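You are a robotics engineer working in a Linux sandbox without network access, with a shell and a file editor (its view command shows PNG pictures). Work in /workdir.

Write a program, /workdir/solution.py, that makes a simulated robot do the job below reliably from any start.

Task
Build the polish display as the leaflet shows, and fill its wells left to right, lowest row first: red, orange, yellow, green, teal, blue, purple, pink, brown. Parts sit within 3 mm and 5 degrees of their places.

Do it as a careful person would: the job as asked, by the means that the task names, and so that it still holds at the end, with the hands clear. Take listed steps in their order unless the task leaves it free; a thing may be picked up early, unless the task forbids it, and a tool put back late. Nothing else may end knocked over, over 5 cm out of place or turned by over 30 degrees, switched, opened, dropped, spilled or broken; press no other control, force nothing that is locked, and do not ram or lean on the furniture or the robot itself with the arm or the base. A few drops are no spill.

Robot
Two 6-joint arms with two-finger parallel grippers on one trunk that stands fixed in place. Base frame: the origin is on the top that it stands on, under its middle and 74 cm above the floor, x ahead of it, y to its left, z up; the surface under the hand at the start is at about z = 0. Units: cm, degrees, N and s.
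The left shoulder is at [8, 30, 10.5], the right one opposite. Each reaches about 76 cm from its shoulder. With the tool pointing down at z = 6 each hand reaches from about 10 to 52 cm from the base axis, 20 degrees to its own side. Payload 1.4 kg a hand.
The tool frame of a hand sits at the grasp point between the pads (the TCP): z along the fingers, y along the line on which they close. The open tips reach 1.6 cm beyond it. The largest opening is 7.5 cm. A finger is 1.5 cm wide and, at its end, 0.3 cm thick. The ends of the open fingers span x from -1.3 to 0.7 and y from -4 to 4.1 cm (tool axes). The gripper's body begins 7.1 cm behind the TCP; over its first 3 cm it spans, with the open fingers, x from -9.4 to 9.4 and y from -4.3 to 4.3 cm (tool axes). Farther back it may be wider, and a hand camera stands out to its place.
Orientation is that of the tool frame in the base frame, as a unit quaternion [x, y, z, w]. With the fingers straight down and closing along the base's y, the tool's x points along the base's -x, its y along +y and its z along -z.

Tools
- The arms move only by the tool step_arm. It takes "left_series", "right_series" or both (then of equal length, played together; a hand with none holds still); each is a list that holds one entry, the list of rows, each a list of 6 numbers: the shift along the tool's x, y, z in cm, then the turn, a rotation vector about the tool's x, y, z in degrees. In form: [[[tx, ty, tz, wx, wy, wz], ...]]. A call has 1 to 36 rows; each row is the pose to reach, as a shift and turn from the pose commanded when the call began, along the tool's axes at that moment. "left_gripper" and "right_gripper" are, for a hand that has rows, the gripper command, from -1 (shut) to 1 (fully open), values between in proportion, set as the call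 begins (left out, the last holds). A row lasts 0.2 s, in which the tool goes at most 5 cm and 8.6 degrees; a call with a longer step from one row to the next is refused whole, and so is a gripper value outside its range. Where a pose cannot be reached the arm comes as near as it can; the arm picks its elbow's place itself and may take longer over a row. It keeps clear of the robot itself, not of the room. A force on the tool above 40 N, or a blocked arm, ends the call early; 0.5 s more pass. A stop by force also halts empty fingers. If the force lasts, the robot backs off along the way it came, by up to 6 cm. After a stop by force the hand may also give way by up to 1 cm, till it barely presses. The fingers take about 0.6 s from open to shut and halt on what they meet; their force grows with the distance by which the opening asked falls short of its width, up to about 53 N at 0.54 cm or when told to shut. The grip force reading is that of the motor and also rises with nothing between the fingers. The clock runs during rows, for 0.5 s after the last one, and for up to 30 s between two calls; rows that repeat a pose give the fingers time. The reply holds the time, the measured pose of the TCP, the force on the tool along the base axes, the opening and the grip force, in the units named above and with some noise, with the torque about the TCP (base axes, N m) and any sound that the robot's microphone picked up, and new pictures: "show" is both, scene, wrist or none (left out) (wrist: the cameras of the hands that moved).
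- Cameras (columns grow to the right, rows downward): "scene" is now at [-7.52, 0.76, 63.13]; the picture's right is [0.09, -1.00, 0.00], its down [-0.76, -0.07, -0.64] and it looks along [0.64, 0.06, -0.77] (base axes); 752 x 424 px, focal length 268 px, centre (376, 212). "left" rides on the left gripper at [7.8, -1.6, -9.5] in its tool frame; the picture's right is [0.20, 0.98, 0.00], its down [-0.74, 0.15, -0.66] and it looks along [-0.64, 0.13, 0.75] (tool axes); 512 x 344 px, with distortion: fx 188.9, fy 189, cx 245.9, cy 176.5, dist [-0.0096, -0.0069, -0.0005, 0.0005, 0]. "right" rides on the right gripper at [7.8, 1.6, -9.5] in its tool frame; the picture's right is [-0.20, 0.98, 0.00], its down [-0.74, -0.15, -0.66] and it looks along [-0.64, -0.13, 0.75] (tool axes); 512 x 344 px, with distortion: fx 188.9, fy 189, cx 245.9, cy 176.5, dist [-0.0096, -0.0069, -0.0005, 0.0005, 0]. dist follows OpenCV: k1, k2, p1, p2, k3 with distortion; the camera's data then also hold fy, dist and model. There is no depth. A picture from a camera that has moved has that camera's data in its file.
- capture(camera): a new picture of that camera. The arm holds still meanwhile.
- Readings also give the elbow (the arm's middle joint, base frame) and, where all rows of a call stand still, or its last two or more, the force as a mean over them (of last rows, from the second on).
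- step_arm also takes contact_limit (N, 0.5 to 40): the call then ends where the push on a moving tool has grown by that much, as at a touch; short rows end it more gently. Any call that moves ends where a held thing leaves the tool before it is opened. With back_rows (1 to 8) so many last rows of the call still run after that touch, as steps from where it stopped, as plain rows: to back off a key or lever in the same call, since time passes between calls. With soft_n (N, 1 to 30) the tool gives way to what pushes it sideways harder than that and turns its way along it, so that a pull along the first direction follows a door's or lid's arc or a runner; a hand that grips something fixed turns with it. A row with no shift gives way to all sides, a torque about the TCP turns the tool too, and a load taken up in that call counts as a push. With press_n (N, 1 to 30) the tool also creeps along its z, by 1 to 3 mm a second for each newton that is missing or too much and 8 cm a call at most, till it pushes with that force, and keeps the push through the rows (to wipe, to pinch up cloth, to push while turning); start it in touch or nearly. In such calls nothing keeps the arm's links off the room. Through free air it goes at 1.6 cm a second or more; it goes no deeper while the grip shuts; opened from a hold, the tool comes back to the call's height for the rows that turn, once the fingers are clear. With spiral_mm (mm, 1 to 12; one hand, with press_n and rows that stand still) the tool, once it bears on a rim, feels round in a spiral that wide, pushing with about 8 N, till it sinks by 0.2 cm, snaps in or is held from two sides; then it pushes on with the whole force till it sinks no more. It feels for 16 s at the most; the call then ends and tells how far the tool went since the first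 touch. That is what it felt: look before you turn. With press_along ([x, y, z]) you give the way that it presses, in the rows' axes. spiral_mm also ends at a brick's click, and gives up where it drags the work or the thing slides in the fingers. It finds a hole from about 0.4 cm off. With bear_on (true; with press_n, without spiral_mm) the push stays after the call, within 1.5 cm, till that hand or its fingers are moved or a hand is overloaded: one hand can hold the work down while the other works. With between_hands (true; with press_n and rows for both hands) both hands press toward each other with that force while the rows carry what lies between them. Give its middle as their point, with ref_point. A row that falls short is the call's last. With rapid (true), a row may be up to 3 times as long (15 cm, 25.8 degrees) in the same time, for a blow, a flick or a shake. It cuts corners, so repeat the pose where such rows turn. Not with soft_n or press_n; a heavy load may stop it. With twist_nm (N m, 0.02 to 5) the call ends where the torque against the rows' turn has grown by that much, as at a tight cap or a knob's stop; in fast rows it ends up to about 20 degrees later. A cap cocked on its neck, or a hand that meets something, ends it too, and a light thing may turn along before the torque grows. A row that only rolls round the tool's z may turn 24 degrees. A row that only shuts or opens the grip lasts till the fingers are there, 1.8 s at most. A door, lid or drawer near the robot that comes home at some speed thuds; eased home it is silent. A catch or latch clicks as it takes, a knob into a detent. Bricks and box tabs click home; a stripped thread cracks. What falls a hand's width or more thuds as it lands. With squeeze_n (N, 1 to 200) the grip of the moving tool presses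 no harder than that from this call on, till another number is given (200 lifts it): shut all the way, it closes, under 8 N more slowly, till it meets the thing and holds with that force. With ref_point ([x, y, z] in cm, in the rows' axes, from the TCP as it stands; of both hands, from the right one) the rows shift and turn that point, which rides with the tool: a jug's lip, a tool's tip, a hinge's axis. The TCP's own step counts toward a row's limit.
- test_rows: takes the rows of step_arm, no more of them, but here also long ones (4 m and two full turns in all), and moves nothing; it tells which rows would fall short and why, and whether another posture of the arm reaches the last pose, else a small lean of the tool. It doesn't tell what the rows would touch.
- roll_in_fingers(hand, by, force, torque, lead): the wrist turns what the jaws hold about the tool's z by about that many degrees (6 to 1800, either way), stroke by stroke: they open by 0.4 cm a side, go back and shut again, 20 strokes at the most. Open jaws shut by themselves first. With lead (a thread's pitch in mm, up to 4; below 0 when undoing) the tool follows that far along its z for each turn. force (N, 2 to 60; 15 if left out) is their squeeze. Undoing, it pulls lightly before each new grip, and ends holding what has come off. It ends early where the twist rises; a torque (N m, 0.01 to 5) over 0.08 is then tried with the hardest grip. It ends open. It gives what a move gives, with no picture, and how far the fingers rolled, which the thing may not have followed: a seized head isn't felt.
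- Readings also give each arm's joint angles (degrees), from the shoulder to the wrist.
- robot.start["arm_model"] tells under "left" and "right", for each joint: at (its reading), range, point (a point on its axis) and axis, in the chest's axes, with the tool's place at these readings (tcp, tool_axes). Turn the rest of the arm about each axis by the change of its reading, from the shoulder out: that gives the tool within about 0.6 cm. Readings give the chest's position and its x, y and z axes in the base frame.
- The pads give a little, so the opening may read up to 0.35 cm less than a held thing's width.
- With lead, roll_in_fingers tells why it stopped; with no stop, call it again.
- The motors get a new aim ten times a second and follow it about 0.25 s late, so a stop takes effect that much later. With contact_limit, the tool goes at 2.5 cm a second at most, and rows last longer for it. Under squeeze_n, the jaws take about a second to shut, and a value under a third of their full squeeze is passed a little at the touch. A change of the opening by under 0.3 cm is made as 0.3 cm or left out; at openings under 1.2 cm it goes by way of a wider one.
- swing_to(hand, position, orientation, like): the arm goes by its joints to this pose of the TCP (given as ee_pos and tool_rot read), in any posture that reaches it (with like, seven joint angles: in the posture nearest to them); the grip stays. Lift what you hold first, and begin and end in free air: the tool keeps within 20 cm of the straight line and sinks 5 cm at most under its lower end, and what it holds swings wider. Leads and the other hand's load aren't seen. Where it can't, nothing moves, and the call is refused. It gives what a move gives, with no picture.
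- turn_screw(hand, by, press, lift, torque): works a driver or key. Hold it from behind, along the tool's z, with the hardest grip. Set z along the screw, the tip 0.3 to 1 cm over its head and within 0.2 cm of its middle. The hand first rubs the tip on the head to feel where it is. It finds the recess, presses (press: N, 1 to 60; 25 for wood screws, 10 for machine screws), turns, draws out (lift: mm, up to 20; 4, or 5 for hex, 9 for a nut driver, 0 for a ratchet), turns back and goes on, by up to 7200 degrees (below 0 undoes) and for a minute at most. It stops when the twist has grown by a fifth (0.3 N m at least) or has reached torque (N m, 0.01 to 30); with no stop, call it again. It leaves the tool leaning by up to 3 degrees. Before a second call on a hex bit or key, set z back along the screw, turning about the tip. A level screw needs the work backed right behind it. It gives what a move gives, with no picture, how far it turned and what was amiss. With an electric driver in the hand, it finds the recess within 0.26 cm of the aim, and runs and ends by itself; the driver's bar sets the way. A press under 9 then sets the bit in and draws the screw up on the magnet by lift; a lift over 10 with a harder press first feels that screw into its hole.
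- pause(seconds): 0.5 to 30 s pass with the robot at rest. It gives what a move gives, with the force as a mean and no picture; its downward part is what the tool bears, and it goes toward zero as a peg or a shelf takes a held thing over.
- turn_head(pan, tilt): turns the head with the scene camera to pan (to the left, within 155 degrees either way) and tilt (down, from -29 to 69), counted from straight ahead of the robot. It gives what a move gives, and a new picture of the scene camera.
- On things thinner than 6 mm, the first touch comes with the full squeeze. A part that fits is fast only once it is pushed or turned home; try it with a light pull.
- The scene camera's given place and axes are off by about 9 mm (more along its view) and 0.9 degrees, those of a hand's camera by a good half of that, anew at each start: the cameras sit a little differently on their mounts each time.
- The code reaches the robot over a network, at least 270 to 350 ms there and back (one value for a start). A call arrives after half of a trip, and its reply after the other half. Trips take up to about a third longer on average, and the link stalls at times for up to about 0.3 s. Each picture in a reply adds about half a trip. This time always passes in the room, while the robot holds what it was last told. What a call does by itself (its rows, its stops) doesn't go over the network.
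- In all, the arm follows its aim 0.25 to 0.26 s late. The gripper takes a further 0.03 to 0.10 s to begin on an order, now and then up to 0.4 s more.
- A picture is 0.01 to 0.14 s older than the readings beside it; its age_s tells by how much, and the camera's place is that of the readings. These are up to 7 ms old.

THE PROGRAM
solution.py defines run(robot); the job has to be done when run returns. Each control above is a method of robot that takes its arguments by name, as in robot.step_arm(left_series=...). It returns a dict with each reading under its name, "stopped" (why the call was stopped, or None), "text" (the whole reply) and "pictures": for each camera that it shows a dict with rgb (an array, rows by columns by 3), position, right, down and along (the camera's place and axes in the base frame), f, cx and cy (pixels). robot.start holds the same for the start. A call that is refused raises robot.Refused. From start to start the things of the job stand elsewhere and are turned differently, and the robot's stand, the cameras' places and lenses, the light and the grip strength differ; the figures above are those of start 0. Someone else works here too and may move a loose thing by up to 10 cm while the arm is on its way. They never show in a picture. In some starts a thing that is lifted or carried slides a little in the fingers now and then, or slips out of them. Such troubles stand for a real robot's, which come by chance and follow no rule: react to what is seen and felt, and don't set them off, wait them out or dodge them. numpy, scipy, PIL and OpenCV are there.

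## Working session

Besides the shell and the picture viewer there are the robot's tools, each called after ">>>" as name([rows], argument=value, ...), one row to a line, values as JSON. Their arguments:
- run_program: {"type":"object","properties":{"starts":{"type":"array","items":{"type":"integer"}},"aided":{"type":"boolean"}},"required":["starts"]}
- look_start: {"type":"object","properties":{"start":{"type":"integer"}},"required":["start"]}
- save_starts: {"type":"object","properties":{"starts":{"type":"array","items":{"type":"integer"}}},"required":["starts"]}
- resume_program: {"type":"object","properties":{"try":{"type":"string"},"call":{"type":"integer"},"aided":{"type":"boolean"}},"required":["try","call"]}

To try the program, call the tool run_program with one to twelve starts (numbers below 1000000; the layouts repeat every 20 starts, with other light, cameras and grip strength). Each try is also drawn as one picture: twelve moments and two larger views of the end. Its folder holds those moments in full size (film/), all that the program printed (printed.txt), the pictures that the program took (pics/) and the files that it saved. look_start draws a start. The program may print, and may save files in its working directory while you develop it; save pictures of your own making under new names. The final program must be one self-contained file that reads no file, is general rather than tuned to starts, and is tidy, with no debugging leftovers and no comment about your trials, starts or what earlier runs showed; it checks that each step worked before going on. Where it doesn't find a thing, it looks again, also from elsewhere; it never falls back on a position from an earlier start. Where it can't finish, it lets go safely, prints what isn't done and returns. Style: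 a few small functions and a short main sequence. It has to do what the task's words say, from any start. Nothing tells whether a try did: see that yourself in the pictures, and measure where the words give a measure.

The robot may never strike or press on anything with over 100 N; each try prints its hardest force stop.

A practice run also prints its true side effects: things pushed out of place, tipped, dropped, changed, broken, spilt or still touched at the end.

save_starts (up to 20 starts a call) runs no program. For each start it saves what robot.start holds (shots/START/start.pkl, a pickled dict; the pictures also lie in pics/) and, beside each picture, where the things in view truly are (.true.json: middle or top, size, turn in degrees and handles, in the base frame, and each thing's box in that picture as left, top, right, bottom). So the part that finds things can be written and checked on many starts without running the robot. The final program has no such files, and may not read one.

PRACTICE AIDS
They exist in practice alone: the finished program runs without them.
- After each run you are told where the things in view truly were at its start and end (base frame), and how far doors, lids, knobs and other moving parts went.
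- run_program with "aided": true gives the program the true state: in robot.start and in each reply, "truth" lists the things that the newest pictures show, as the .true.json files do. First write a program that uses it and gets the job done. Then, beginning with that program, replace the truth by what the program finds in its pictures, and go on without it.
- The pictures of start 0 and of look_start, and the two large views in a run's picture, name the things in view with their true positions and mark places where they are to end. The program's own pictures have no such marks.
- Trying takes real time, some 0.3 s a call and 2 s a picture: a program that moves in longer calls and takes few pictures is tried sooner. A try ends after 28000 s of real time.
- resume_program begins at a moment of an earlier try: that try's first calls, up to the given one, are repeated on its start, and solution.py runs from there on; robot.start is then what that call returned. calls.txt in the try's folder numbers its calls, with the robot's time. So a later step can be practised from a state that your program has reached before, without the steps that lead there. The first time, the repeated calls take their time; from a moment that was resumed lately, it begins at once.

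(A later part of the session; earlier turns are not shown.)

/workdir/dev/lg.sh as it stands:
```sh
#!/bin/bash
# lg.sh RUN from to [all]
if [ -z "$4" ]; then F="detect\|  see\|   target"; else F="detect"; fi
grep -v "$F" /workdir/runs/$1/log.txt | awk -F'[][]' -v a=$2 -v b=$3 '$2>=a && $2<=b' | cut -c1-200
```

>>> run_program(starts=[104,107,108,119], aided=true)

```text
start 104: the program ran to its end; ended at 1308 s after 444 calls; force stops 0; side effects: none; picture: runs/052_start104/film.png
truly, at the start (base frame, cm): marble display foot middle [37.6, 4.8, 0.9], turned -92.0 degrees; stepped side panel middle [34.1, 43.4, 11.0], turned -93.0 degrees; stepped side panel middle [33.8, 38.0, 11.0], turned -93.0 degrees; white display shelf middle [33.0, 22.8, 1.6], turned -3.0 degrees; square red gel bottle middle [37.3, -29.2, 4.0], turned -90.0 degrees; square orange gel bottle middle [32.1, -35.4, 4.0], turned -90.0 degrees; square yellow gel bottle middle [47.7, -29.2, 4.0], turned -90.0 degrees; white display shelf middle [37.3, -15.0, 1.6], turned 0.0 degrees; square green gel bottle middle [42.5, -35.4, 4.0], turned -90.0 degrees; square teal gel bottle middle [20.9, -20.8, 3.2], turned -167.0 degrees; square blue gel bottle middle [42.5, -29.2, 4.0], turned -90.0 degrees; white display shelf middle [37.3, -22.2, 1.6], turned 0.0 degrees; square purple gel bottle middle [55.6, -32.6, 1.3], turned -170.0 degrees; square pink gel bottle middle [32.1, -29.2, 4.0], turned -90.0 degrees; gold front rail middle [33.3, 28.4, 1.7], turned -3.0 degrees; pink header sign middle [33.5, 33.0, 2.6], turned -3.0 degrees
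truly, at the end (base frame, cm): marble display foot middle [37.6, 4.8, 0.9], turned -92.0 degrees; stepped side panel middle [37.3, -4.0, 10.6], turned -92.0 degrees; stepped side panel middle [38.0, 13.5, 10.6], turned -92.0 degrees; white display shelf middle [42.7, 4.5, 11.8], turned -92.0 degrees; square red gel bottle middle [33.0, 10.2, 7.8], turned -2.0 degrees; square orange gel bottle middle [32.8, 5.0, 7.8], turned -2.0 degrees; square yellow gel bottle middle [32.5, -0.2, 7.8], turned -92.0 degrees; white display shelf middle [37.8, 4.7, 8.3], turned 88.0 degrees; square green gel bottle middle [38.0, 9.9, 11.3], turned -2.0 degrees; square teal gel bottle middle [37.8, 4.7, 11.3], turned -92.0 degrees; square blue gel bottle middle [37.6, -0.4, 11.3], turned -92.0 degrees; white display shelf middle [32.7, 4.9, 4.8], turned 88.0 degrees; square purple gel bottle middle [43.0, 9.7, 14.8], turned 88.0 degrees; square pink gel bottle middle [42.8, 4.6, 14.8], turned -2.0 degrees; square brown gel bottle middle [42.5, -0.6, 14.8], turned 178.0 degrees; gold front rail middle [29.2, 5.1, 3.5], turned -92.0 degrees
[444] The display is built and filled.
[444] seated 16 misses 0 clock 1308.1 real 842 MB 427

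start 107: the program ran to its end; ended at 1413 s after 482 calls; force stops 0; side effects: none; picture: runs/052_start107/film.png
truly, at the start (base frame, cm): marble display foot middle [35.5, 14.3, 0.9], turned -90.0 degrees; stepped side panel middle [34.0, 53.3, 11.0], turned -91.0 degrees; stepped side panel middle [33.9, 47.9, 11.0], turned -91.0 degrees; white display shelf middle [33.5, 32.7, 1.6], turned -1.0 degrees; square red gel bottle middle [37.3, -19.2, 4.0], turned -90.0 degrees; square orange gel bottle middle [32.1, -25.4, 4.0], turned -90.0 degrees; square yellow gel bottle middle [55.2, -28.9, 1.2], turned -89.0 degrees; white display shelf middle [36.3, -3.9, 1.6], turned -167.0 degrees; square green gel bottle middle [43.8, -26.9, 4.0], turned 70.0 degrees; square teal gel bottle middle [16.8, -14.2, 3.2], turned -61.0 degrees; square blue gel bottle middle [42.5, -19.2, 4.0], turned -90.0 degrees; white display shelf middle [37.3, -12.2, 1.6], turned 0.0 degrees; square purple gel bottle middle [37.3, -25.4, 4.0], turned -90.0 degrees; square pink gel bottle middle [32.1, -19.2, 4.0], turned -90.0 degrees; square brown gel bottle middle [9.2, -16.8, 3.2], turned 40.0 degrees; gold front rail middle [36.0, 37.6, 1.7], turned 175.0 degrees
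truly, at the end (base frame, cm): marble display foot middle [35.5, 14.3, 0.9], turned -90.0 degrees; stepped side panel middle [35.5, 5.5, 10.6], turned -90.0 degrees; stepped side panel middle [35.6, 23.1, 10.6], turned -90.0 degrees; white display shelf middle [40.6, 14.2, 11.8], turned -90.0 degrees; square red gel bottle middle [30.7, 19.5, 7.8], turned 0.0 degrees; square orange gel bottle middle [30.7, 14.3, 7.8], turned 0.0 degrees; square yellow gel bottle middle [30.6, 9.1, 7.8], turned 91.0 degrees; white display shelf middle [35.6, 14.3, 8.3], turned -90.0 degrees; square green gel bottle middle [35.6, 19.5, 11.3], turned 90.0 degrees; square teal gel bottle middle [35.7, 14.2, 11.3], turned 0.0 degrees; square blue gel bottle middle [35.6, 9.1, 11.3], turned 0.0 degrees; white display shelf middle [30.6, 14.3, 4.8], turned 90.0 degrees; square purple gel bottle middle [40.7, 19.4, 14.8], turned 0.0 degrees; square pink gel bottle middle [40.7, 14.2, 14.8], turned 0.0 degrees; square brown gel bottle middle [40.6, 9.0, 14.8], turned -180.0 degrees; gold front rail middle [27.1, 14.3, 3.5], turned 90.0 degrees
[363] Trying again: the purple bottle did not go in.
[413] Trying again: the fingers met something at the brown bottle.
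[482] The display is built and filled.
[482] seated 16 misses 2 clock 1413.0 real 939 MB 441

start 108: the program ran to its end; ended at 1453 s after 507 calls; force stops 0; side effects: none; picture: runs/052_start108/film.png
truly, at the start (base frame, cm): marble display foot middle [32.5, 12.2, 0.9], turned -90.0 degrees; stepped side panel middle [29.9, 49.5, 11.0], turned -86.0 degrees; stepped side panel middle [30.3, 44.1, 11.0], turned -86.0 degrees; white display shelf middle [31.3, 28.9, 1.6], turned 4.0 degrees; square red gel bottle middle [50.5, -17.1, 1.3], turned -166.0 degrees; square orange gel bottle middle [36.1, -36.5, 1.3], turned 131.0 degrees; square yellow gel bottle middle [42.7, -24.2, 4.0], turned -90.0 degrees; white display shelf middle [34.6, -8.3, 1.6], turned -6.0 degrees; square green gel bottle middle [37.5, -30.4, 4.0], turned -90.0 degrees; square teal gel bottle middle [24.9, -40.1, 3.2], turned -55.0 degrees; square blue gel bottle middle [37.5, -24.2, 4.0], turned -90.0 degrees; white display shelf middle [32.3, -17.2, 1.6], turned 0.0 degrees; square purple gel bottle middle [50.8, -30.9, 1.3], turned 175.0 degrees; square pink gel bottle middle [29.9, -24.2, 4.0], turned -179.0 degrees; square brown gel bottle middle [12.7, -15.0, 3.2], turned 57.0 degrees; gold front rail middle [30.9, 34.5, 1.7], turned 4.0 degrees
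truly, at the end (base frame, cm): marble display foot middle [32.5, 12.2, 0.9], turned -90.0 degrees; stepped side panel middle [32.5, 3.4, 10.6], turned -90.0 degrees; stepped side panel middle [32.4, 21.0, 10.6], turned -90.0 degrees; white display shelf middle [37.6, 12.2, 11.8], turned -90.0 degrees; square red gel bottle middle [27.5, 17.4, 7.8], turned 90.0 degrees; square orange gel bottle middle [27.5, 12.2, 7.8], turned -179.0 degrees; square yellow gel bottle middle [27.6, 7.0, 7.8], turned 0.0 degrees; white display shelf middle [32.6, 12.2, 8.3], turned 90.0 degrees; square green gel bottle middle [32.6, 17.4, 11.3], turned 1.0 degrees; square teal gel bottle middle [32.6, 12.2, 11.3], turned 91.0 degrees; square blue gel bottle middle [32.6, 7.0, 11.3], turned 0.0 degrees; white display shelf middle [27.6, 12.2, 4.8], turned 90.0 degrees; square purple gel bottle middle [37.6, 17.4, 14.8], turned -179.0 degrees; square pink gel bottle middle [37.6, 12.2, 14.8], turned -90.0 degrees; square brown gel bottle middle [37.7, 7.0, 14.8], turned 180.0 degrees; gold front rail middle [24.1, 12.2, 3.5], turned -90.0 degrees
[442] Trying again: the brown bottle did not go in.
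[452] Trying again: the brown bottle did not go in.
[507] The display is built and filled.
[507] seated 16 misses 2 clock 1453.1 real 966 MB 451

start 119: the program ran to its end; ended at 1418 s after 480 calls; force stops 0; side effects: none; picture: runs/052_start119/film.png
truly, at the start (base frame, cm): marble display foot middle [38.0, 12.4, 0.9], turned -100.0 degrees; stepped side panel middle [36.6, 52.8, 11.0], turned -95.0 degrees; stepped side panel middle [36.1, 47.4, 11.0], turned -95.0 degrees; white display shelf middle [34.8, 32.3, 1.6], turned -5.0 degrees; square red gel bottle middle [37.3, -19.2, 4.0], turned -90.0 degrees; square orange gel bottle middle [32.1, -25.4, 4.0], turned -90.0 degrees; square yellow gel bottle middle [45.4, -20.5, 4.0], turned 136.0 degrees; white display shelf middle [37.3, -5.0, 1.6], turned 0.0 degrees; square green gel bottle middle [47.9, -26.0, 4.0], turned 104.0 degrees; square teal gel bottle middle [18.2, -18.2, 1.2], turned 140.0 degrees; square blue gel bottle middle [47.5, -12.5, 4.0], turned -95.0 degrees; white display shelf middle [32.2, -12.2, 1.6], turned 179.0 degrees; square purple gel bottle middle [36.4, -33.2, 1.2], turned -145.0 degrees; square pink gel bottle middle [32.1, -19.2, 4.0], turned -90.0 degrees; square brown gel bottle middle [15.1, -15.1, 3.2], turned -113.0 degrees; gold front rail middle [35.3, 37.9, 1.7], turned -5.0 degrees
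truly, at the end (base frame, cm): marble display foot middle [38.0, 12.4, 0.9], turned -100.0 degrees; stepped side panel middle [36.5, 3.7, 10.6], turned -100.0 degrees; stepped side panel middle [39.5, 21.1, 10.6], turned -100.0 degrees; white display shelf middle [43.0, 11.5, 11.8], turned -100.0 degrees; square red gel bottle middle [34.1, 18.4, 7.8], turned -10.0 degrees; square orange gel bottle middle [33.1, 13.2, 7.8], turned -10.0 degrees; square yellow gel bottle middle [32.3, 8.1, 7.8], turned 171.0 degrees; white display shelf middle [38.1, 12.4, 8.3], turned 80.0 degrees; square green gel bottle middle [39.0, 17.5, 11.3], turned 171.0 degrees; square teal gel bottle middle [38.1, 12.4, 11.3], turned -98.0 degrees; square blue gel bottle middle [37.2, 7.3, 11.3], turned -10.0 degrees; white display shelf middle [33.2, 13.2, 4.8], turned -100.0 degrees; square purple gel bottle middle [43.9, 16.6, 14.8], turned -99.0 degrees; square pink gel bottle middle [43.1, 11.5, 14.8], turned -10.0 degrees; square brown gel bottle middle [42.2, 6.4, 14.8], turned -10.0 degrees; gold front rail middle [29.7, 13.8, 3.5], turned -100.0 degrees
[435] Trying again: that grip cannot bring the header to its seat.
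[480] The display is built and filled.
[480] seated 16 misses 1 clock 1417.6 real 906 MB 435
```

```bash
cd /workdir; ls; ls dev; cat dev/build.sh
```

```text
dev
pics
runs
shots
solution.py
start0
state_026_start7_490.pkl
state_026_start9_451.pkl
tab.py
all.sh
base.py
build.sh
cal_004_start0.pkl
cal_004_start3.pkl
calls.py
cmp.sh
data.py
dump.py
e1.py
e2.py
e3.py
e4.py
ed.py
fake.py
fit0.py
h.sh
kin.py
layouts.pkl
lg.sh
lib.py
replay.py
rp.py
sh.py
sheet.py
src
src_025
src_027
src_036
src_041
src_046
src_048
src_050
src_v1
state.py
synth.py
t1.py
t10.py
t11.py
t12.py
t13.py
t14.py
t15.py
t16.py
t17.py
t18.py
t2.py
t20.py
t21.py
t22.py
t23.py
t24.py
t25.py
t26.py
t27.py
t28.py
t29.py
t3.py
t30.py
t31.py
t32.py
t33.py
t34.py
t35.py
t36.py
t37.py
t4.py
t40.py
t41.py
t42.py
t5.py
t50.py
t51.py
t52.py
t53.py
t54.py
t55.py
t56.py
t57.py
t58.py
t6.py
t60.py
t61.py
t62.py
t63.py
t64.py
t65.py
t66.py
t67.py
t68.py
t69.py
t7.py
t70.py
t71.py
t72.py
t73.py
t74.py
t75.py
t76.py
t77.py
t78.py
t79.py
t8.py
t80.py
t81.py
t82.py
t83.py
t84.py
t85.py
t9.py
v_both.py
v_drop.py
v_matt.py
v_slide.py
v_soft.py
v_sure.py
v_tie.py
v_wide.py
why.py
x1.py
x2.py
x3.py
x4.py
x5.py
x6.py
x7.py
x8.py
x9.py
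x_common.py
x_dbg.py
x_drop.py
x_h1.py
x_h2.py
x_h3.py
x_h4.py
x_panels.py
x_rec.py
x_res.py
x_resume.py
x_survey.py
#!/bin/bash
# build.sh [extra files] -> solution.py
cd /workdir; python3 - dev/src/*.py "$@" <<'P'
import sys,ast
s='\n\n\n'.join(open(f).read().strip('\n') for f in sys.argv[1:])+'\n'; ast.parse(s); open('solution.py','w').write(s)
P
```

```bash
cd /workdir; ls runs | tail -12; ls runs/052_start107 | grep -v '^d[0-9]' | head; dev/lg.sh 052_start119 410 450 | cut -c1-220 | head -60
```

```text
050_start55
050_start59
050_start66
050_start86
051_start101
051_start102
051_start103
051_start66
052_start104
052_start107
052_start108
052_start119
calls.txt
events.pkl
film
film.png
log.txt
pics
printed.txt
rec.pkl
solution.py
[415]   -> misfit [ 0.08 -0.01  0.27] [  0.06   0.04  -0.     0.17  -0.01 179.76] T[42.2, 6.4, 14.8] y-10 t0 d[ 0.2   0.29 -0.11] t0 0s
[418]   -> misfit [ 0.03 -0.05  0.09] [ 0.03 -0.   -0.04 -0.    0.09 -0.  ] T[42.2, 6.4, 14.8] y-10 t0 d[ 0.16  0.25 -0.16] t0 0s
[418]   -> confirm OK 1s
[418]   -> plan_pick left 1.6/30@(0.0,7.2,2.3) 0s
[418] close_in left header 1.6/30@(0.0,7.2,2.3)
[426]   -> close_in w 1.57 err [ 0.01 -0.09  0.04  0.16 -0.12 -0.19] - 7s
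[427] put_down left
[433] STOP stopped in row 5 (left hand): the force on the tool changed by as much as was asked; the c
[435] Trying again: that grip cannot bring the header to its seat.
[435]   -> plan_pick left 1.6/30@(0.0,1.9,2.9) 0s
[435] close_in left header 1.6/30@(0.0,1.9,2.9)
[444]   -> close_in w 1.53 err [-0.02 -0.07  0.01 -0.09  0.2   0.23] - 6s
[445] hand_over left [-32. -17.  22. -34. -31. -32.]
[447] close_in right header 1.6/75@(-0.0,6.3,2.1)
```

```bash
cd /workdir; cat dev/src/90_main.py; cat dev/src/70_skills.py
```

```text
# ---------------------------------------------------------------- the job

TRIES = 10


def list_steps(world):
    """The leaflet's steps in their order, each as the parts that can go on a seat, and that seat on the foot."""
    world.add('leaflet', LEAFLETS, 'white')
    world.foot = world.add('foot', FEET, 'white')
    panels = [world.add('side panel', PANELS, 'black') for _ in range(2)]
    shelves = [world.add('shelf', SHELVES, 'white') for _ in range(3)]
    rail, *rows, top = (shift(x, 0, SLOT_FLOOR + height) for _, _, height, x, _, _ in STEPS)
    wells = [row @ shift(0, y, WELL_FLOOR) for row in rows for y in WELL_Y]
    return ([(panels, shift(0, y, SLOT_FLOOR)) for y in (SLOT_Y, -SLOT_Y)] + [(shelves, row) for row in rows]
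            + [([world.add('rail', RAILS, 'gold')], rail)]
            + [([world.add(colour + ' bottle', BOTTLES, colour, 'gold')], well) for colour, well in zip(COLOURS, wells)]
            + [([world.add('header', HEADERS, 'rose')], top)])


def install(world, things, seat):
    """Gets one of these things on the seat, and tries again after each trouble."""
    troubles = 0
    while not any(thing.seat is seat for thing in things):
        loose = [thing for thing in things if thing.seat is None]
        thing = loose[0]
        try:
            if world.stale or not any(thing.found for thing in loose):
                search(world)
            thing = min(loose, key=lambda t: (not t.found, t.parent not in world.arms, t.middle()[1] + 10 * t.misses - 150 * t.tumbled))
            if not thing.found:
                raise Trouble(f'the {thing.name} is nowhere to be seen')
            advance(world, thing, seat)
        except (Trouble, world.robot.Refused) as trouble:
            thing.misses, troubles = thing.misses + 1, troubles + 1
            if troubles == TRIES:
                raise Trouble(trouble)
            print(f'Trying again: {trouble}.')


def clear_hands(world):
    for arm in world.arms:
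        if arm.held:
            put_down(arm)
    for arm in world.arms:
        travel(arm, REST[arm.side])


def run(robot):
    world = World(robot)
    steps = list_steps(world)
    try:
        survey(world)
        for things, seat in steps:
            install(world, things, seat)
    except (Trouble, robot.Refused) as trouble:
        print(f'Giving up: {trouble}.')
    try:
        clear_hands(world)
    except (Trouble, robot.Refused) as trouble:
        print(f'The hands are not parked: {trouble}.')
    missing = [thing.name for thing in world.things if thing.kind.loose and thing.seat is None]
    print('Not in place: ' + ', '.join(missing) + '.' if missing else 'The display is built and filled.')
# ---------------------------------------------------------------- handling the parts

def creep(arm, tool, thing, least):
    """Takes the open hand straight to a pose at a thing, if the way is free, and stops at a touch."""
    joints = arm.solve(np.array(between(arm.pose(), tool)))
    solids = surroundings(arm, min(TRAY_TOP, thing.lowest()))
    room = room_at(arm, np.vstack([arm.true_joints(), joints]), solids, arm.opening)
    if arm.joint_room(joints).min() < 0 or room.min() < min(room[0] - .1, least):
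        raise Trouble(f'that grip no longer fits the {thing.name}')
    arm.play(joints, contact_limit=12)


def close_in(arm, thing, grip):
    """Brings the open fingers round a thing, checking on the way that it is still there, and shuts them."""
    world, way = arm.world, arm.solve(approach(arm, thing.pose() @ grip['pose']))
    is_held = thing.parent in world.arms
    make_way(world.other(arm), np.vstack([arm.solids(joints) for joints in way[::4]]))
    travel(arm, way[-1], grip['width'] + 2 * grip['gap'])
    stand_off = arm.pose()
    try:
        for step in range(5):
            share, count = world.look(world.arms if is_held else [arm], thing)
            if share < (.35 if step < 2 else .2) and count > 30 and not is_held:
                world.lose(thing)
                raise Trouble(f'the {thing.name} is not where it was')
            tool = thing.pose() @ grip['pose']
            if step == 4 or apart(arm.pose(), tool)[0] < .15:
                break
            creep(arm, tool @ APPROACH[0 if step else 4], thing, grip['gap'] - .8)
        if apart(arm.pose(), tool)[0] > .5:
            raise Trouble(f'the fingers met something at the {thing.name}')
        arm.set_opening(0)
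        if not -.45 < arm.opening - grip['width'] < .25:
            arm.set_opening(max(arm.opening, grip['width']) + 2 * grip['gap'])
            raise Trouble(f'the fingers missed the {thing.name}')
    except Trouble:
        arm.move(stand_off)
        raise


def lift_off(arm):
    """Lifts the held thing; if it is cocked on the display it is levelled first, or it would jam and take other parts along."""
    thing, tool = arm.held, arm.pose()
    tilt = np.cross(thing.pose()[:3, 2], Z)
    if thing.lowest() > FOOT_TOP and thing.pose()[2, 2] > .98:
        level = about(thing.middle(), to_pose(np.r_[0, 0, 10 * norm(tilt), tilt])) @ tool
        if arm.joint_room(arm.solve(level)) > 0:
            arm.follow(between(tool, level, .3, 1), pressing=arm.pressing)
    if not arm.move(lift(arm, arm.pose(), (2, 2.7, 4))[-1]):
        raise Trouble(f'the {thing.name} is stuck')


def pick(thing, arm, grip):
    close_in(arm, thing, grip)
    if thing.kind is PANELS and thing.pose()[2, 2] > .9 and not thing.tumbled:
        arm.world.furniture.append(planes(apply(thing.pose(), corners(RACK))))
    arm.hold(thing, grip)
    lift_off(arm)


def let_go(arm, room):
    arm.release()
    arm.set_opening(arm.grip['width'] + 2 * room)
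    arm.move(approach(arm, arm.pose())[-1])


def put_down(arm, n=8000):
    """Sets the held thing on a free spot, as near to the front of the foot and as upright as the grip allows."""
    world, thing = arm.world, arm.held
    (x, y), slant = RANDOM.normal(size=(2, n)) * ((4,), (10,)), np.maximum(RANDOM.uniform(-90, 60, n), 0)
    rests = np.array(thing.kind.rests)[RANDOM.integers(len(thing.kind.rests), size=n)]
    yaws = turn(Z, RANDOM.uniform(0, 360, (2, n)))
    places = world.foot.pose() @ shift(x - 18, y) @ yaws[0] @ turn(X, slant) @ yaws[1] @ rests
    places[:, 2, 3] -= apply(places, np.vstack([corners(b) for b in thing.shape.boxes]))[..., 2].min(1)
    tools = places @ inv(thing.local)
    cost = strain(arm, np.concatenate([approach(arm, tools), lift(arm, tools)], 1), arm.opening + 2 * FINGER_GAP, obstacles(arm, floor=0), 0)
    cost[clearance([(thing.shape, places)], obstacles(arm, floor=-9)) < 1] = np.inf
    best = (cost + .3 * np.hypot(x, y) + slant + 20 * (slant > 0) - 5 * places[:, 2, 2]).argmin()
    if cost[best] == np.inf:
        raise Trouble(f'no room to put the {thing.name} down')
    travel(world.other(arm), REST[-arm.side])
    travel(arm, arm.solve(lift(arm, tools[best])[-1]))
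    world.look([arm], thing)
    arm.move(shift(z=-.2) @ places[best] @ inv(thing.local), contact_limit=10)
    thing.loosen(spread(.2, 2))
    let_go(arm, FINGER_GAP)
    if slant[best]:
        world.lose(thing)


def hole_darkness(arm, underside, n=60000):
    """Shows a face of the held bar to the head's camera; tells by what share it is darker where the holes would be than
    beside them, or None if it can't be shown."""
    world, thing, eye = arm.world, arm.held, arm.world.head.pose()[:3, 3]
    spots = apply(underside, [[(0, y + off, 0) for off in np.arange(-2, 2.1, .2)] for y in (-SLOT_Y, SLOT_Y)])
    joints = RANDOM.uniform(JOINT_LOW, JOINT_HIGH, (n, 6))
    faces = arm.frames(joints)[6] @ thing.local @ underside
    facing = (unit(faces[:, :3, 3] - eye) * faces[:, :3, 2]).sum(1)
    joints = joints[(facing > .75) & (norm(faces[:, :3, 3] - (24, 0, 28), axis=1) < 20) & (arm.joint_room(joints) > 5)]
    joints = joints[room_at(arm, joints, obstacles(arm), arm.opening, load_of(arm)) > 2.9]

    def in_view(q):
        points = apply(arm.frames(q)[6] @ thing.local, spots)
        return points[~hidden(eye, points.reshape(-1, 3), grown(arm.solids(q), .3)).reshape(2, -1).any(1)]

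    if not len(joints):
        return None
    travel(world.other(arm), REST[-arm.side])
    travel(arm, max(joints, key=lambda q: len(in_view(q)) - norm(q - arm.true_joints()) / 200))
    x, y, _ = thing.middle() - eye
    picture, points = overview(world, np.arctan2(y, x) / DEG), in_view(arm.true_joints())
    if not len(points):
        return None
    light = sample(picture.rgb.max(2), picture.project(apply(inv(picture.camera.pose()), points)))
    return 1 - (light[:, 4:-4] / np.minimum(light[:, :-8], light[:, 8:])).min(1).mean()


def find_underside(arm):
    """Finds out which way up a bar is held that may have tumbled."""
    thing, scores = arm.held, []
    rolls = about(thing.shape.middle, turn(Y, LIKE_ROLLS[thing.kind]))
    for roll in rolls:
        darkness = hole_darkness(arm, roll)
        scores.append(.3 if darkness is None else darkness)
        if scores[-1] > .4:
            break
    roll = rolls[np.argmax(scores)]
    thing.reset(arm, thing.local @ roll, spread(.15, 1.5))
    arm.grip['pose'], thing.tumbled = inv(roll) @ arm.grip['pose'], False


def hand_over(giver, joints, grip):
    thing, taker = giver.held, giver.world.other(giver)
    make_way(taker, np.vstack([giver.solids(joints), thing.shape.planes @ inv(giver.frames(joints)[6] @ thing.local)]))
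    travel(giver, joints)
    close_in(taker, thing, grip)
    taker.hold(thing, grip)
    let_go(giver, FINGER_GAP)


def site(world, seat):
    """Where a seat is now: the display sways a little, so it goes by the parts that carry the seat."""
    seated = world.display()[1:]
    carriers = [thing for thing in seated if thing.kind is SHELVES and norm(thing.seat[[0, 2], 3] - seat[[0, 2], 3]) < 1]
    carriers = carriers or [thing for thing in seated if thing.kind is PANELS and seat[2, 3] > FOOT_TOP]
    offsets = [apply(thing.local @ inv(thing.seat), seat[:3, 3]) - seat[:3, 3] for thing in carriers]
    return world.foot.pose() @ shift(*np.mean(offsets or [(0, 0, 0)], axis=0)) @ seat


def misfit(world, thing, seat):
    """How far a thing's underside is off a seat, sideways and upward, and by how many degrees it is turned."""
    errors = inv(site(world, seat)) @ thing.pose() @ turn(Z, np.arange(0, 360, thing.kind.span))
    error = errors[errors[:, 0, 0].argmax()]
    base = corners(thing.shape.bounds)[::2]
    moves = apply(error, base) - base
    return norm(moves[:, :2], axis=1).max(), moves[:, 2].max(), apart(error, np.eye(4))[1]


def watch(arm, thing, place, keep_clear):
    """Brings an idle arm's camera to where it sees a thing at a place, and the display."""
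    world = arm.world
    marks = sorted(world.display()[1:], key=lambda part: norm(part.middle() - place[:3, 3]))[:2] or [world.foot]
    targets = [(thing.shape, place)] + [(t.shape, t.pose()) for t in marks]
    view = find_view(arm, targets, place[:3, 3], np.vstack([world.solids(marks + [thing]), grown(keep_clear, .5)]))
    if view is not None:
        travel(arm, view)


def line_up(arm, seat, way):
    """Brings the held thing to the beginning of a way into a seat, under the eyes of both hands."""
    world, thing = arm.world, arm.held
    first, dipped, last = site(world, seat) @ way[[0, 1, -1]]
    hover = arm.solve(lift(arm, first @ inv(thing.local), (0, 1.5))[-1])
    swept = np.vstack([arm.solids(hover), arm.solids(arm.solve(last @ inv(thing.local)))])
    make_way(world.other(arm), np.vstack([swept, thing.shape.planes @ inv(first)]))
    travel(arm, hover)
    watch(world.other(arm), thing, dipped, swept)
    arm.align(spread((.2, .05, .2), (1, 2, 1)))
    gripped, seen = thing.local, False
    for step in range(5):
        seen |= world.look(world.arms, thing)[0] > SEEN
        if apart(gripped, thing.local)[1] > 10:
            raise Trouble(f'the {thing.name} slid in the fingers')
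        tool = site(world, seat) @ way[0] @ inv(thing.local)
        if seen and (step == 4 or step and apart(arm.pose(), tool)[0] < .13):
            return
        arm.move(tool)
    put_down(arm)
    world.lose(thing)
    raise Trouble(f'the {thing.name} was not in the fingers as expected')


def work_in(arm, seat, way):
    """Presses the held thing along a way into a seat, and looks at it."""
    world, thing = arm.world, arm.held
    nudge = shift(*RANDOM.normal(size=2) * min(.1, .05 * thing.misses))
    keys = site(world, seat) @ nudge @ way @ inv(thing.local)
    arm.follow([T for pair in zip(keys, keys[1:]) for T in between(*pair, .25, 1.5)], pressing=True, contact_limit=25)
    for part in world.display()[1:]:
        part.loosen(spread((0, .1, 0), (.5, 0, 0)) if part.kind is PANELS else spread((0, .15, 0), 0))
    thing.loosen(spread((.15, .03, .15), (1.5, 2.5, 1.5)), arm.pose())
    return world.look(world.arms, thing)[0]


def insert(arm, seat, way):
    """Works the held thing into its seat, and lets go once it is in."""
    world, thing = arm.world, arm.held
    line_up(arm, seat, way)
    work_in(arm, seat, way)
    sideways, upward, _ = misfit(world, thing, seat)
    if sideways > .8 or upward > .55 + max(0, way[-1, 2, 3]):
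        lift_off(arm)
        raise Trouble(f'the {thing.name} did not go in')
    let_go(arm, RELEASE_GAP)
    for part in world.display()[1:]:
        part.reset(world.foot, part.seat, seated_doubt(part))
    confirm(world, thing, seat)


def confirm(world, thing, seat):
    """Checks that a thing sits on its seat, and takes it to be there from now on."""
    thing.reset(world.foot, inv(world.foot.pose()) @ site(world, seat), spread(.06, .4))
    for arm in (None, *world.arms):
        if arm:
            watch(arm, thing, thing.pose(), world.other(arm).solids())
        seen = world.look(world.arms, thing, good=.9)[0] > SEEN
        sideways, upward, degrees = misfit(world, thing, seat)
        if seen and max(sideways, upward) < .28 and degrees < 4:
            thing.seat = seat
            return thing.reset(world.foot, seat, seated_doubt(thing))
    thing.attach(world.ground)
    if not seen:
        world.lose(thing)
    raise Trouble(f'the {thing.name} does not sit right')


def seated_doubt(thing):
    return spread((.03, .03, .02), (.3, .05, .15)) if thing.kind is PANELS else spread((.04, .04 + .005 * thing.seat[2, 3], .02), .3)


def fetch(world, thing, seat):
    """Picks a thing up, or else a bottle that is in its way."""
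    for gap in (FINGER_GAP, TIGHT_GAP):
        plan = plan_pick(world, thing, seat, gap)
        if plan:
            return pick(thing, *plan)
        blocker = find_blocker(world, thing, seat, gap)
        plan = blocker and plan_pick(world, blocker, seat, gap)
        if plan:
            pick(blocker, *plan)
            raise Trouble(f'the {blocker.name} has to make way for the {thing.name}')
    raise Trouble(f'no grip fits the {thing.name}')


def advance(world, thing, seat):
    """Takes the next step toward getting a thing on its seat."""
    for arm in world.arms:
        if arm.held not in (None, thing):
            put_down(arm)
    arm = thing.parent
    if arm not in world.arms:
        fell_home = thing.hint is not None and norm(thing.hint - apply(site(world, seat), thing.shape.middle)) < 1.2
        thing.hint = None
        return confirm(world, thing, seat) if fell_home else fetch(world, thing, seat)
    if thing.tumbled and thing.kind in LIKE_ROLLS:
        return find_underside(arm)
    held = np.array([arm.grip], GRIP)
    held['pose'] = inv(thing.local)
    costs = inserting_costs(arm, thing, held, seat, .2)[0]
    if costs.min() < np.inf:
        return insert(arm, seat, thing.kind.ways[(costs + RANDOM.uniform(0, thing.misses, len(costs))).argmin()])
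    plan = plan_handover(arm, held[0], thing, inserting_table(world, thing, seat))
    if plan:
        return hand_over(arm, *plan)
    put_down(arm)
    raise Trouble(f'that grip cannot bring the {thing.name} to its seat')
```

```bash
cd /workdir; dev/lg.sh 052_start108 420 470 | cut -c1-200 | head -50; echo; dev/lg.sh 052_start107 345 425 | cut -c1-200 | head -60
```

```text
[422]   -> misfit [ 0.01 -0.03  0.02] [-0.   -0.01 -0.03  0.01 -0.01  0.02] T[37.7, 12.2, 14.8] y-90 t0 d[-0.43  0.64 -0.07] t0 0s
[422]   -> confirm OK 1s
[422]   -> plan_pick left 2.6/45@(0.8,0.0,3.2) 1s
[422] close_in left brown bottle 2.6/45@(0.8,0.0,3.2)
[431]   -> close_in w 2.41 err [-0.    0.07 -0.03 -0.91 -0.52 -1.02] T[12.8, -15.6, 3.2] y79 t0 d[-0.05  0.92  0.22] t0 9s
[432] insert left brown bottle
[440]   -> misfit [1.45 1.1  6.17] [  1.15  -0.58   0.99  -4.52   3.01 174.87] T[38.6, 6.5, 15.8] y174 t4 d[-0.21  0.7  -0.07] t3 0s
[442]   !! insert the brown bottle did not go in
[442] Trying again: the brown bottle did not go in.
[442] insert left brown bottle
[450]   -> misfit [0.13 0.82 1.22] [  0.13  -0.04   0.78  -1.43   1.27 179.89] T[37.7, 6.9, 15.6] y179 t2 d[-0.24  0.75 -0.07] t0 0s
[452]   !! insert the brown bottle did not go in
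[452] Trying again: the brown bottle did not go in.
[452] insert left brown bottle
[462]   -> misfit [0.05 0.06 0.88] [  0.03   0.08   0.04   1.14  -0.38 179.56] T[37.6, 7.0, 14.8] y180 t1 d[-0.15  0.71 -0.01] t1 0s
[465]   -> misfit [0.06 0.02 0.34] [ 0.06 -0.02  0.02  0.1   0.32 -0.05] T[37.7, 7.0, 14.8] y180 t0 d[-0.24  0.63 -0.03] t0 0s
[465]   -> confirm OK 1s
[465]   -> plan_pick left 1.6/30@(-0.0,0.6,2.9) 0s
[465] close_in left header 1.6/30@(-0.0,0.6,2.9)

[345]   -> close_in w 1.35 err [-0.02  0.18  0.03 -0.   -0.06  0.24] T[37.4, -25.4, 4.0] y-90 t1 d[-0.15 -0.2  -0.31] t3 10s
[346] insert left purple bottle
[361]   -> misfit [0.39 0.89 0.52] [ 0.33 -0.27  0.86 -0.5   0.09 89.76] T[40.9, 19.2, 15.7] y6 t0 d[-0.18  0.55 -0.13] t0 0s
[363]   !! insert the purple bottle did not go in
[363] Trying again: the purple bottle did not go in.
[363] insert left purple bottle
[371]   -> misfit [0.23 0.38 1.69] [ 0.17 -0.19  0.33  1.12  0.13 88.65] T[40.8, 19.3, 15.1] y2 t5 d[-0.19  0.47 -0.06] t1 0s
[374]   -> misfit [ 0.05 -0.    0.11] [ 0.01 -0.02 -0.01  0.1   0.05  0.  ] T[40.6, 19.4, 14.8] y0 t0 d[-0.2   0.57 -0.1 ] t0 0s
[374]   -> confirm OK 1s
[374]   -> plan_pick left 2.6/45@(0.0,-0.8,3.2) 1s
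[374] close_in left pink bottle 2.6/45@(0.0,-0.8,3.2)
[387]   -> close_in w 2.48 err [-0.1  -0.   -0.02  0.01 -0.08  0.26] T[32.1, -19.2, 4.0] y-90 t0 d[ 0.11  0.43 -0.05] t0 13s
[388] insert left pink bottle
[398]   -> misfit [0.15 0.04 0.7 ] [  0.13  -0.05   0.01   0.27  -0.72 -90.13] T[40.7, 14.3, 14.8] y-1 t1 d[-0.2   0.47 -0.08] t0 0s
[401]   -> misfit [ 0.04 -0.    0.06] [ 0.03 -0.02 -0.01  0.03  0.05  0.  ] T[40.7, 14.2, 14.8] y0 t0 d[-0.26  0.58 -0.1 ] t0 0s
[401]   -> confirm OK 1s
[401]   -> plan_pick left 2.6/30@(-0.3,0.0,3.0) 1s
[401] close_in left brown bottle 2.6/30@(-0.3,0.0,3.0)
[413]   !! close_in the fingers met something at the brown bottle
[413] Trying again: the fingers met something at the brown bottle.
[413]   -> plan_pick left 2.6/45@(-0.5,0.0,2.9) 1s
[413] close_in left brown bottle 2.6/45@(-0.5,0.0,2.9)
[424]   -> close_in w 2.48 err [ 0.08  0.19 -0.3   0.16 -0.28  1.16] T[9.1, -16.9, 3.2] y33 t0 d[0.17 0.4  0.24] t1 8s
[425] insert left brown bottle
```

View /workdir/runs/052_start119/film.png

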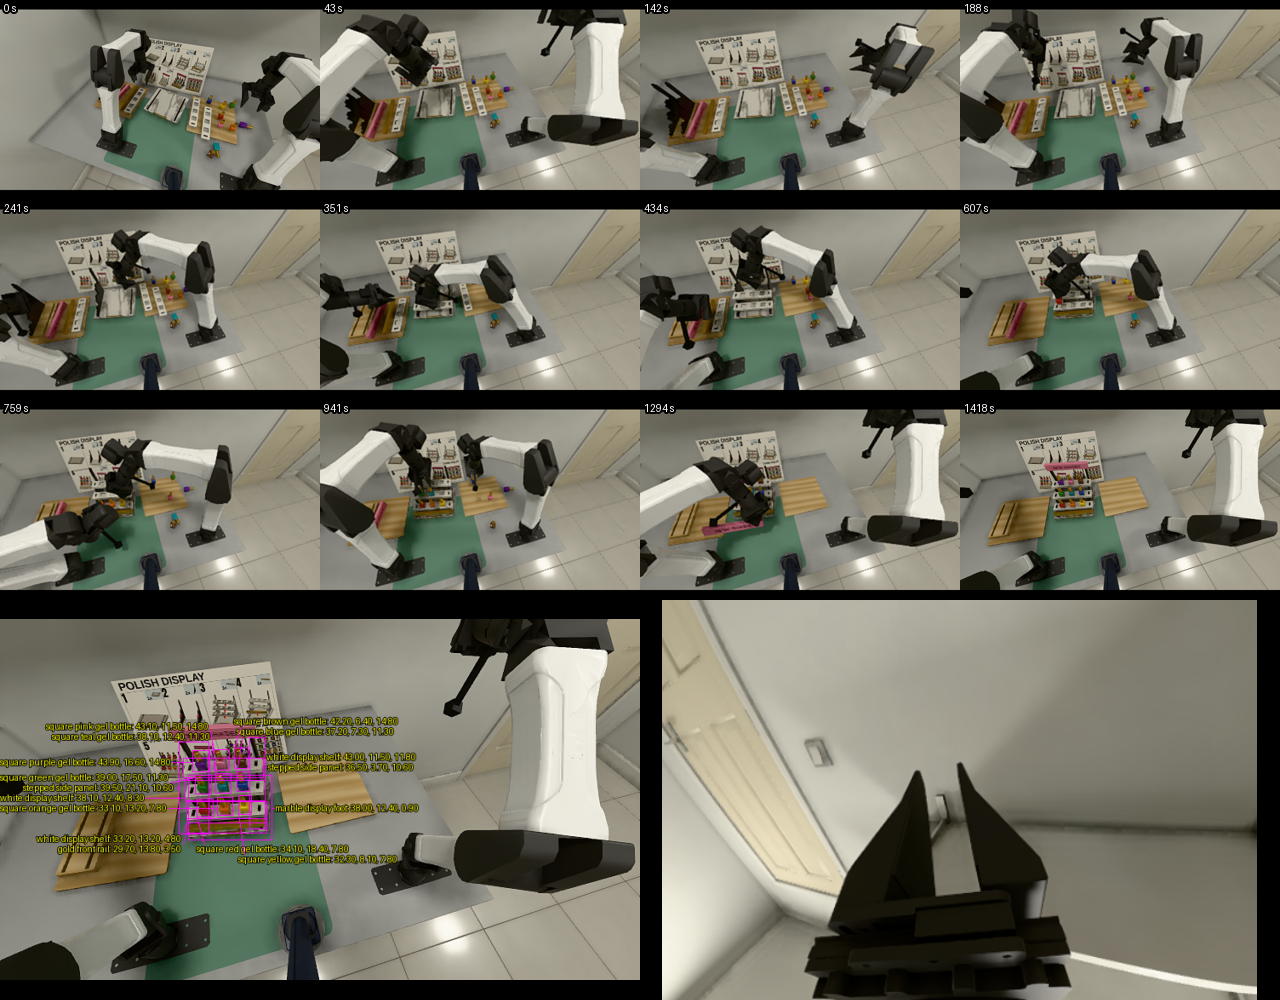

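```bash
cd /workdir; dev/build.sh dev/x_dbg.py; diff solution.py runs/052_start119/solution.py | head -5; wc solution.py
```

```text
  2047  13501 107564 solution.py
```

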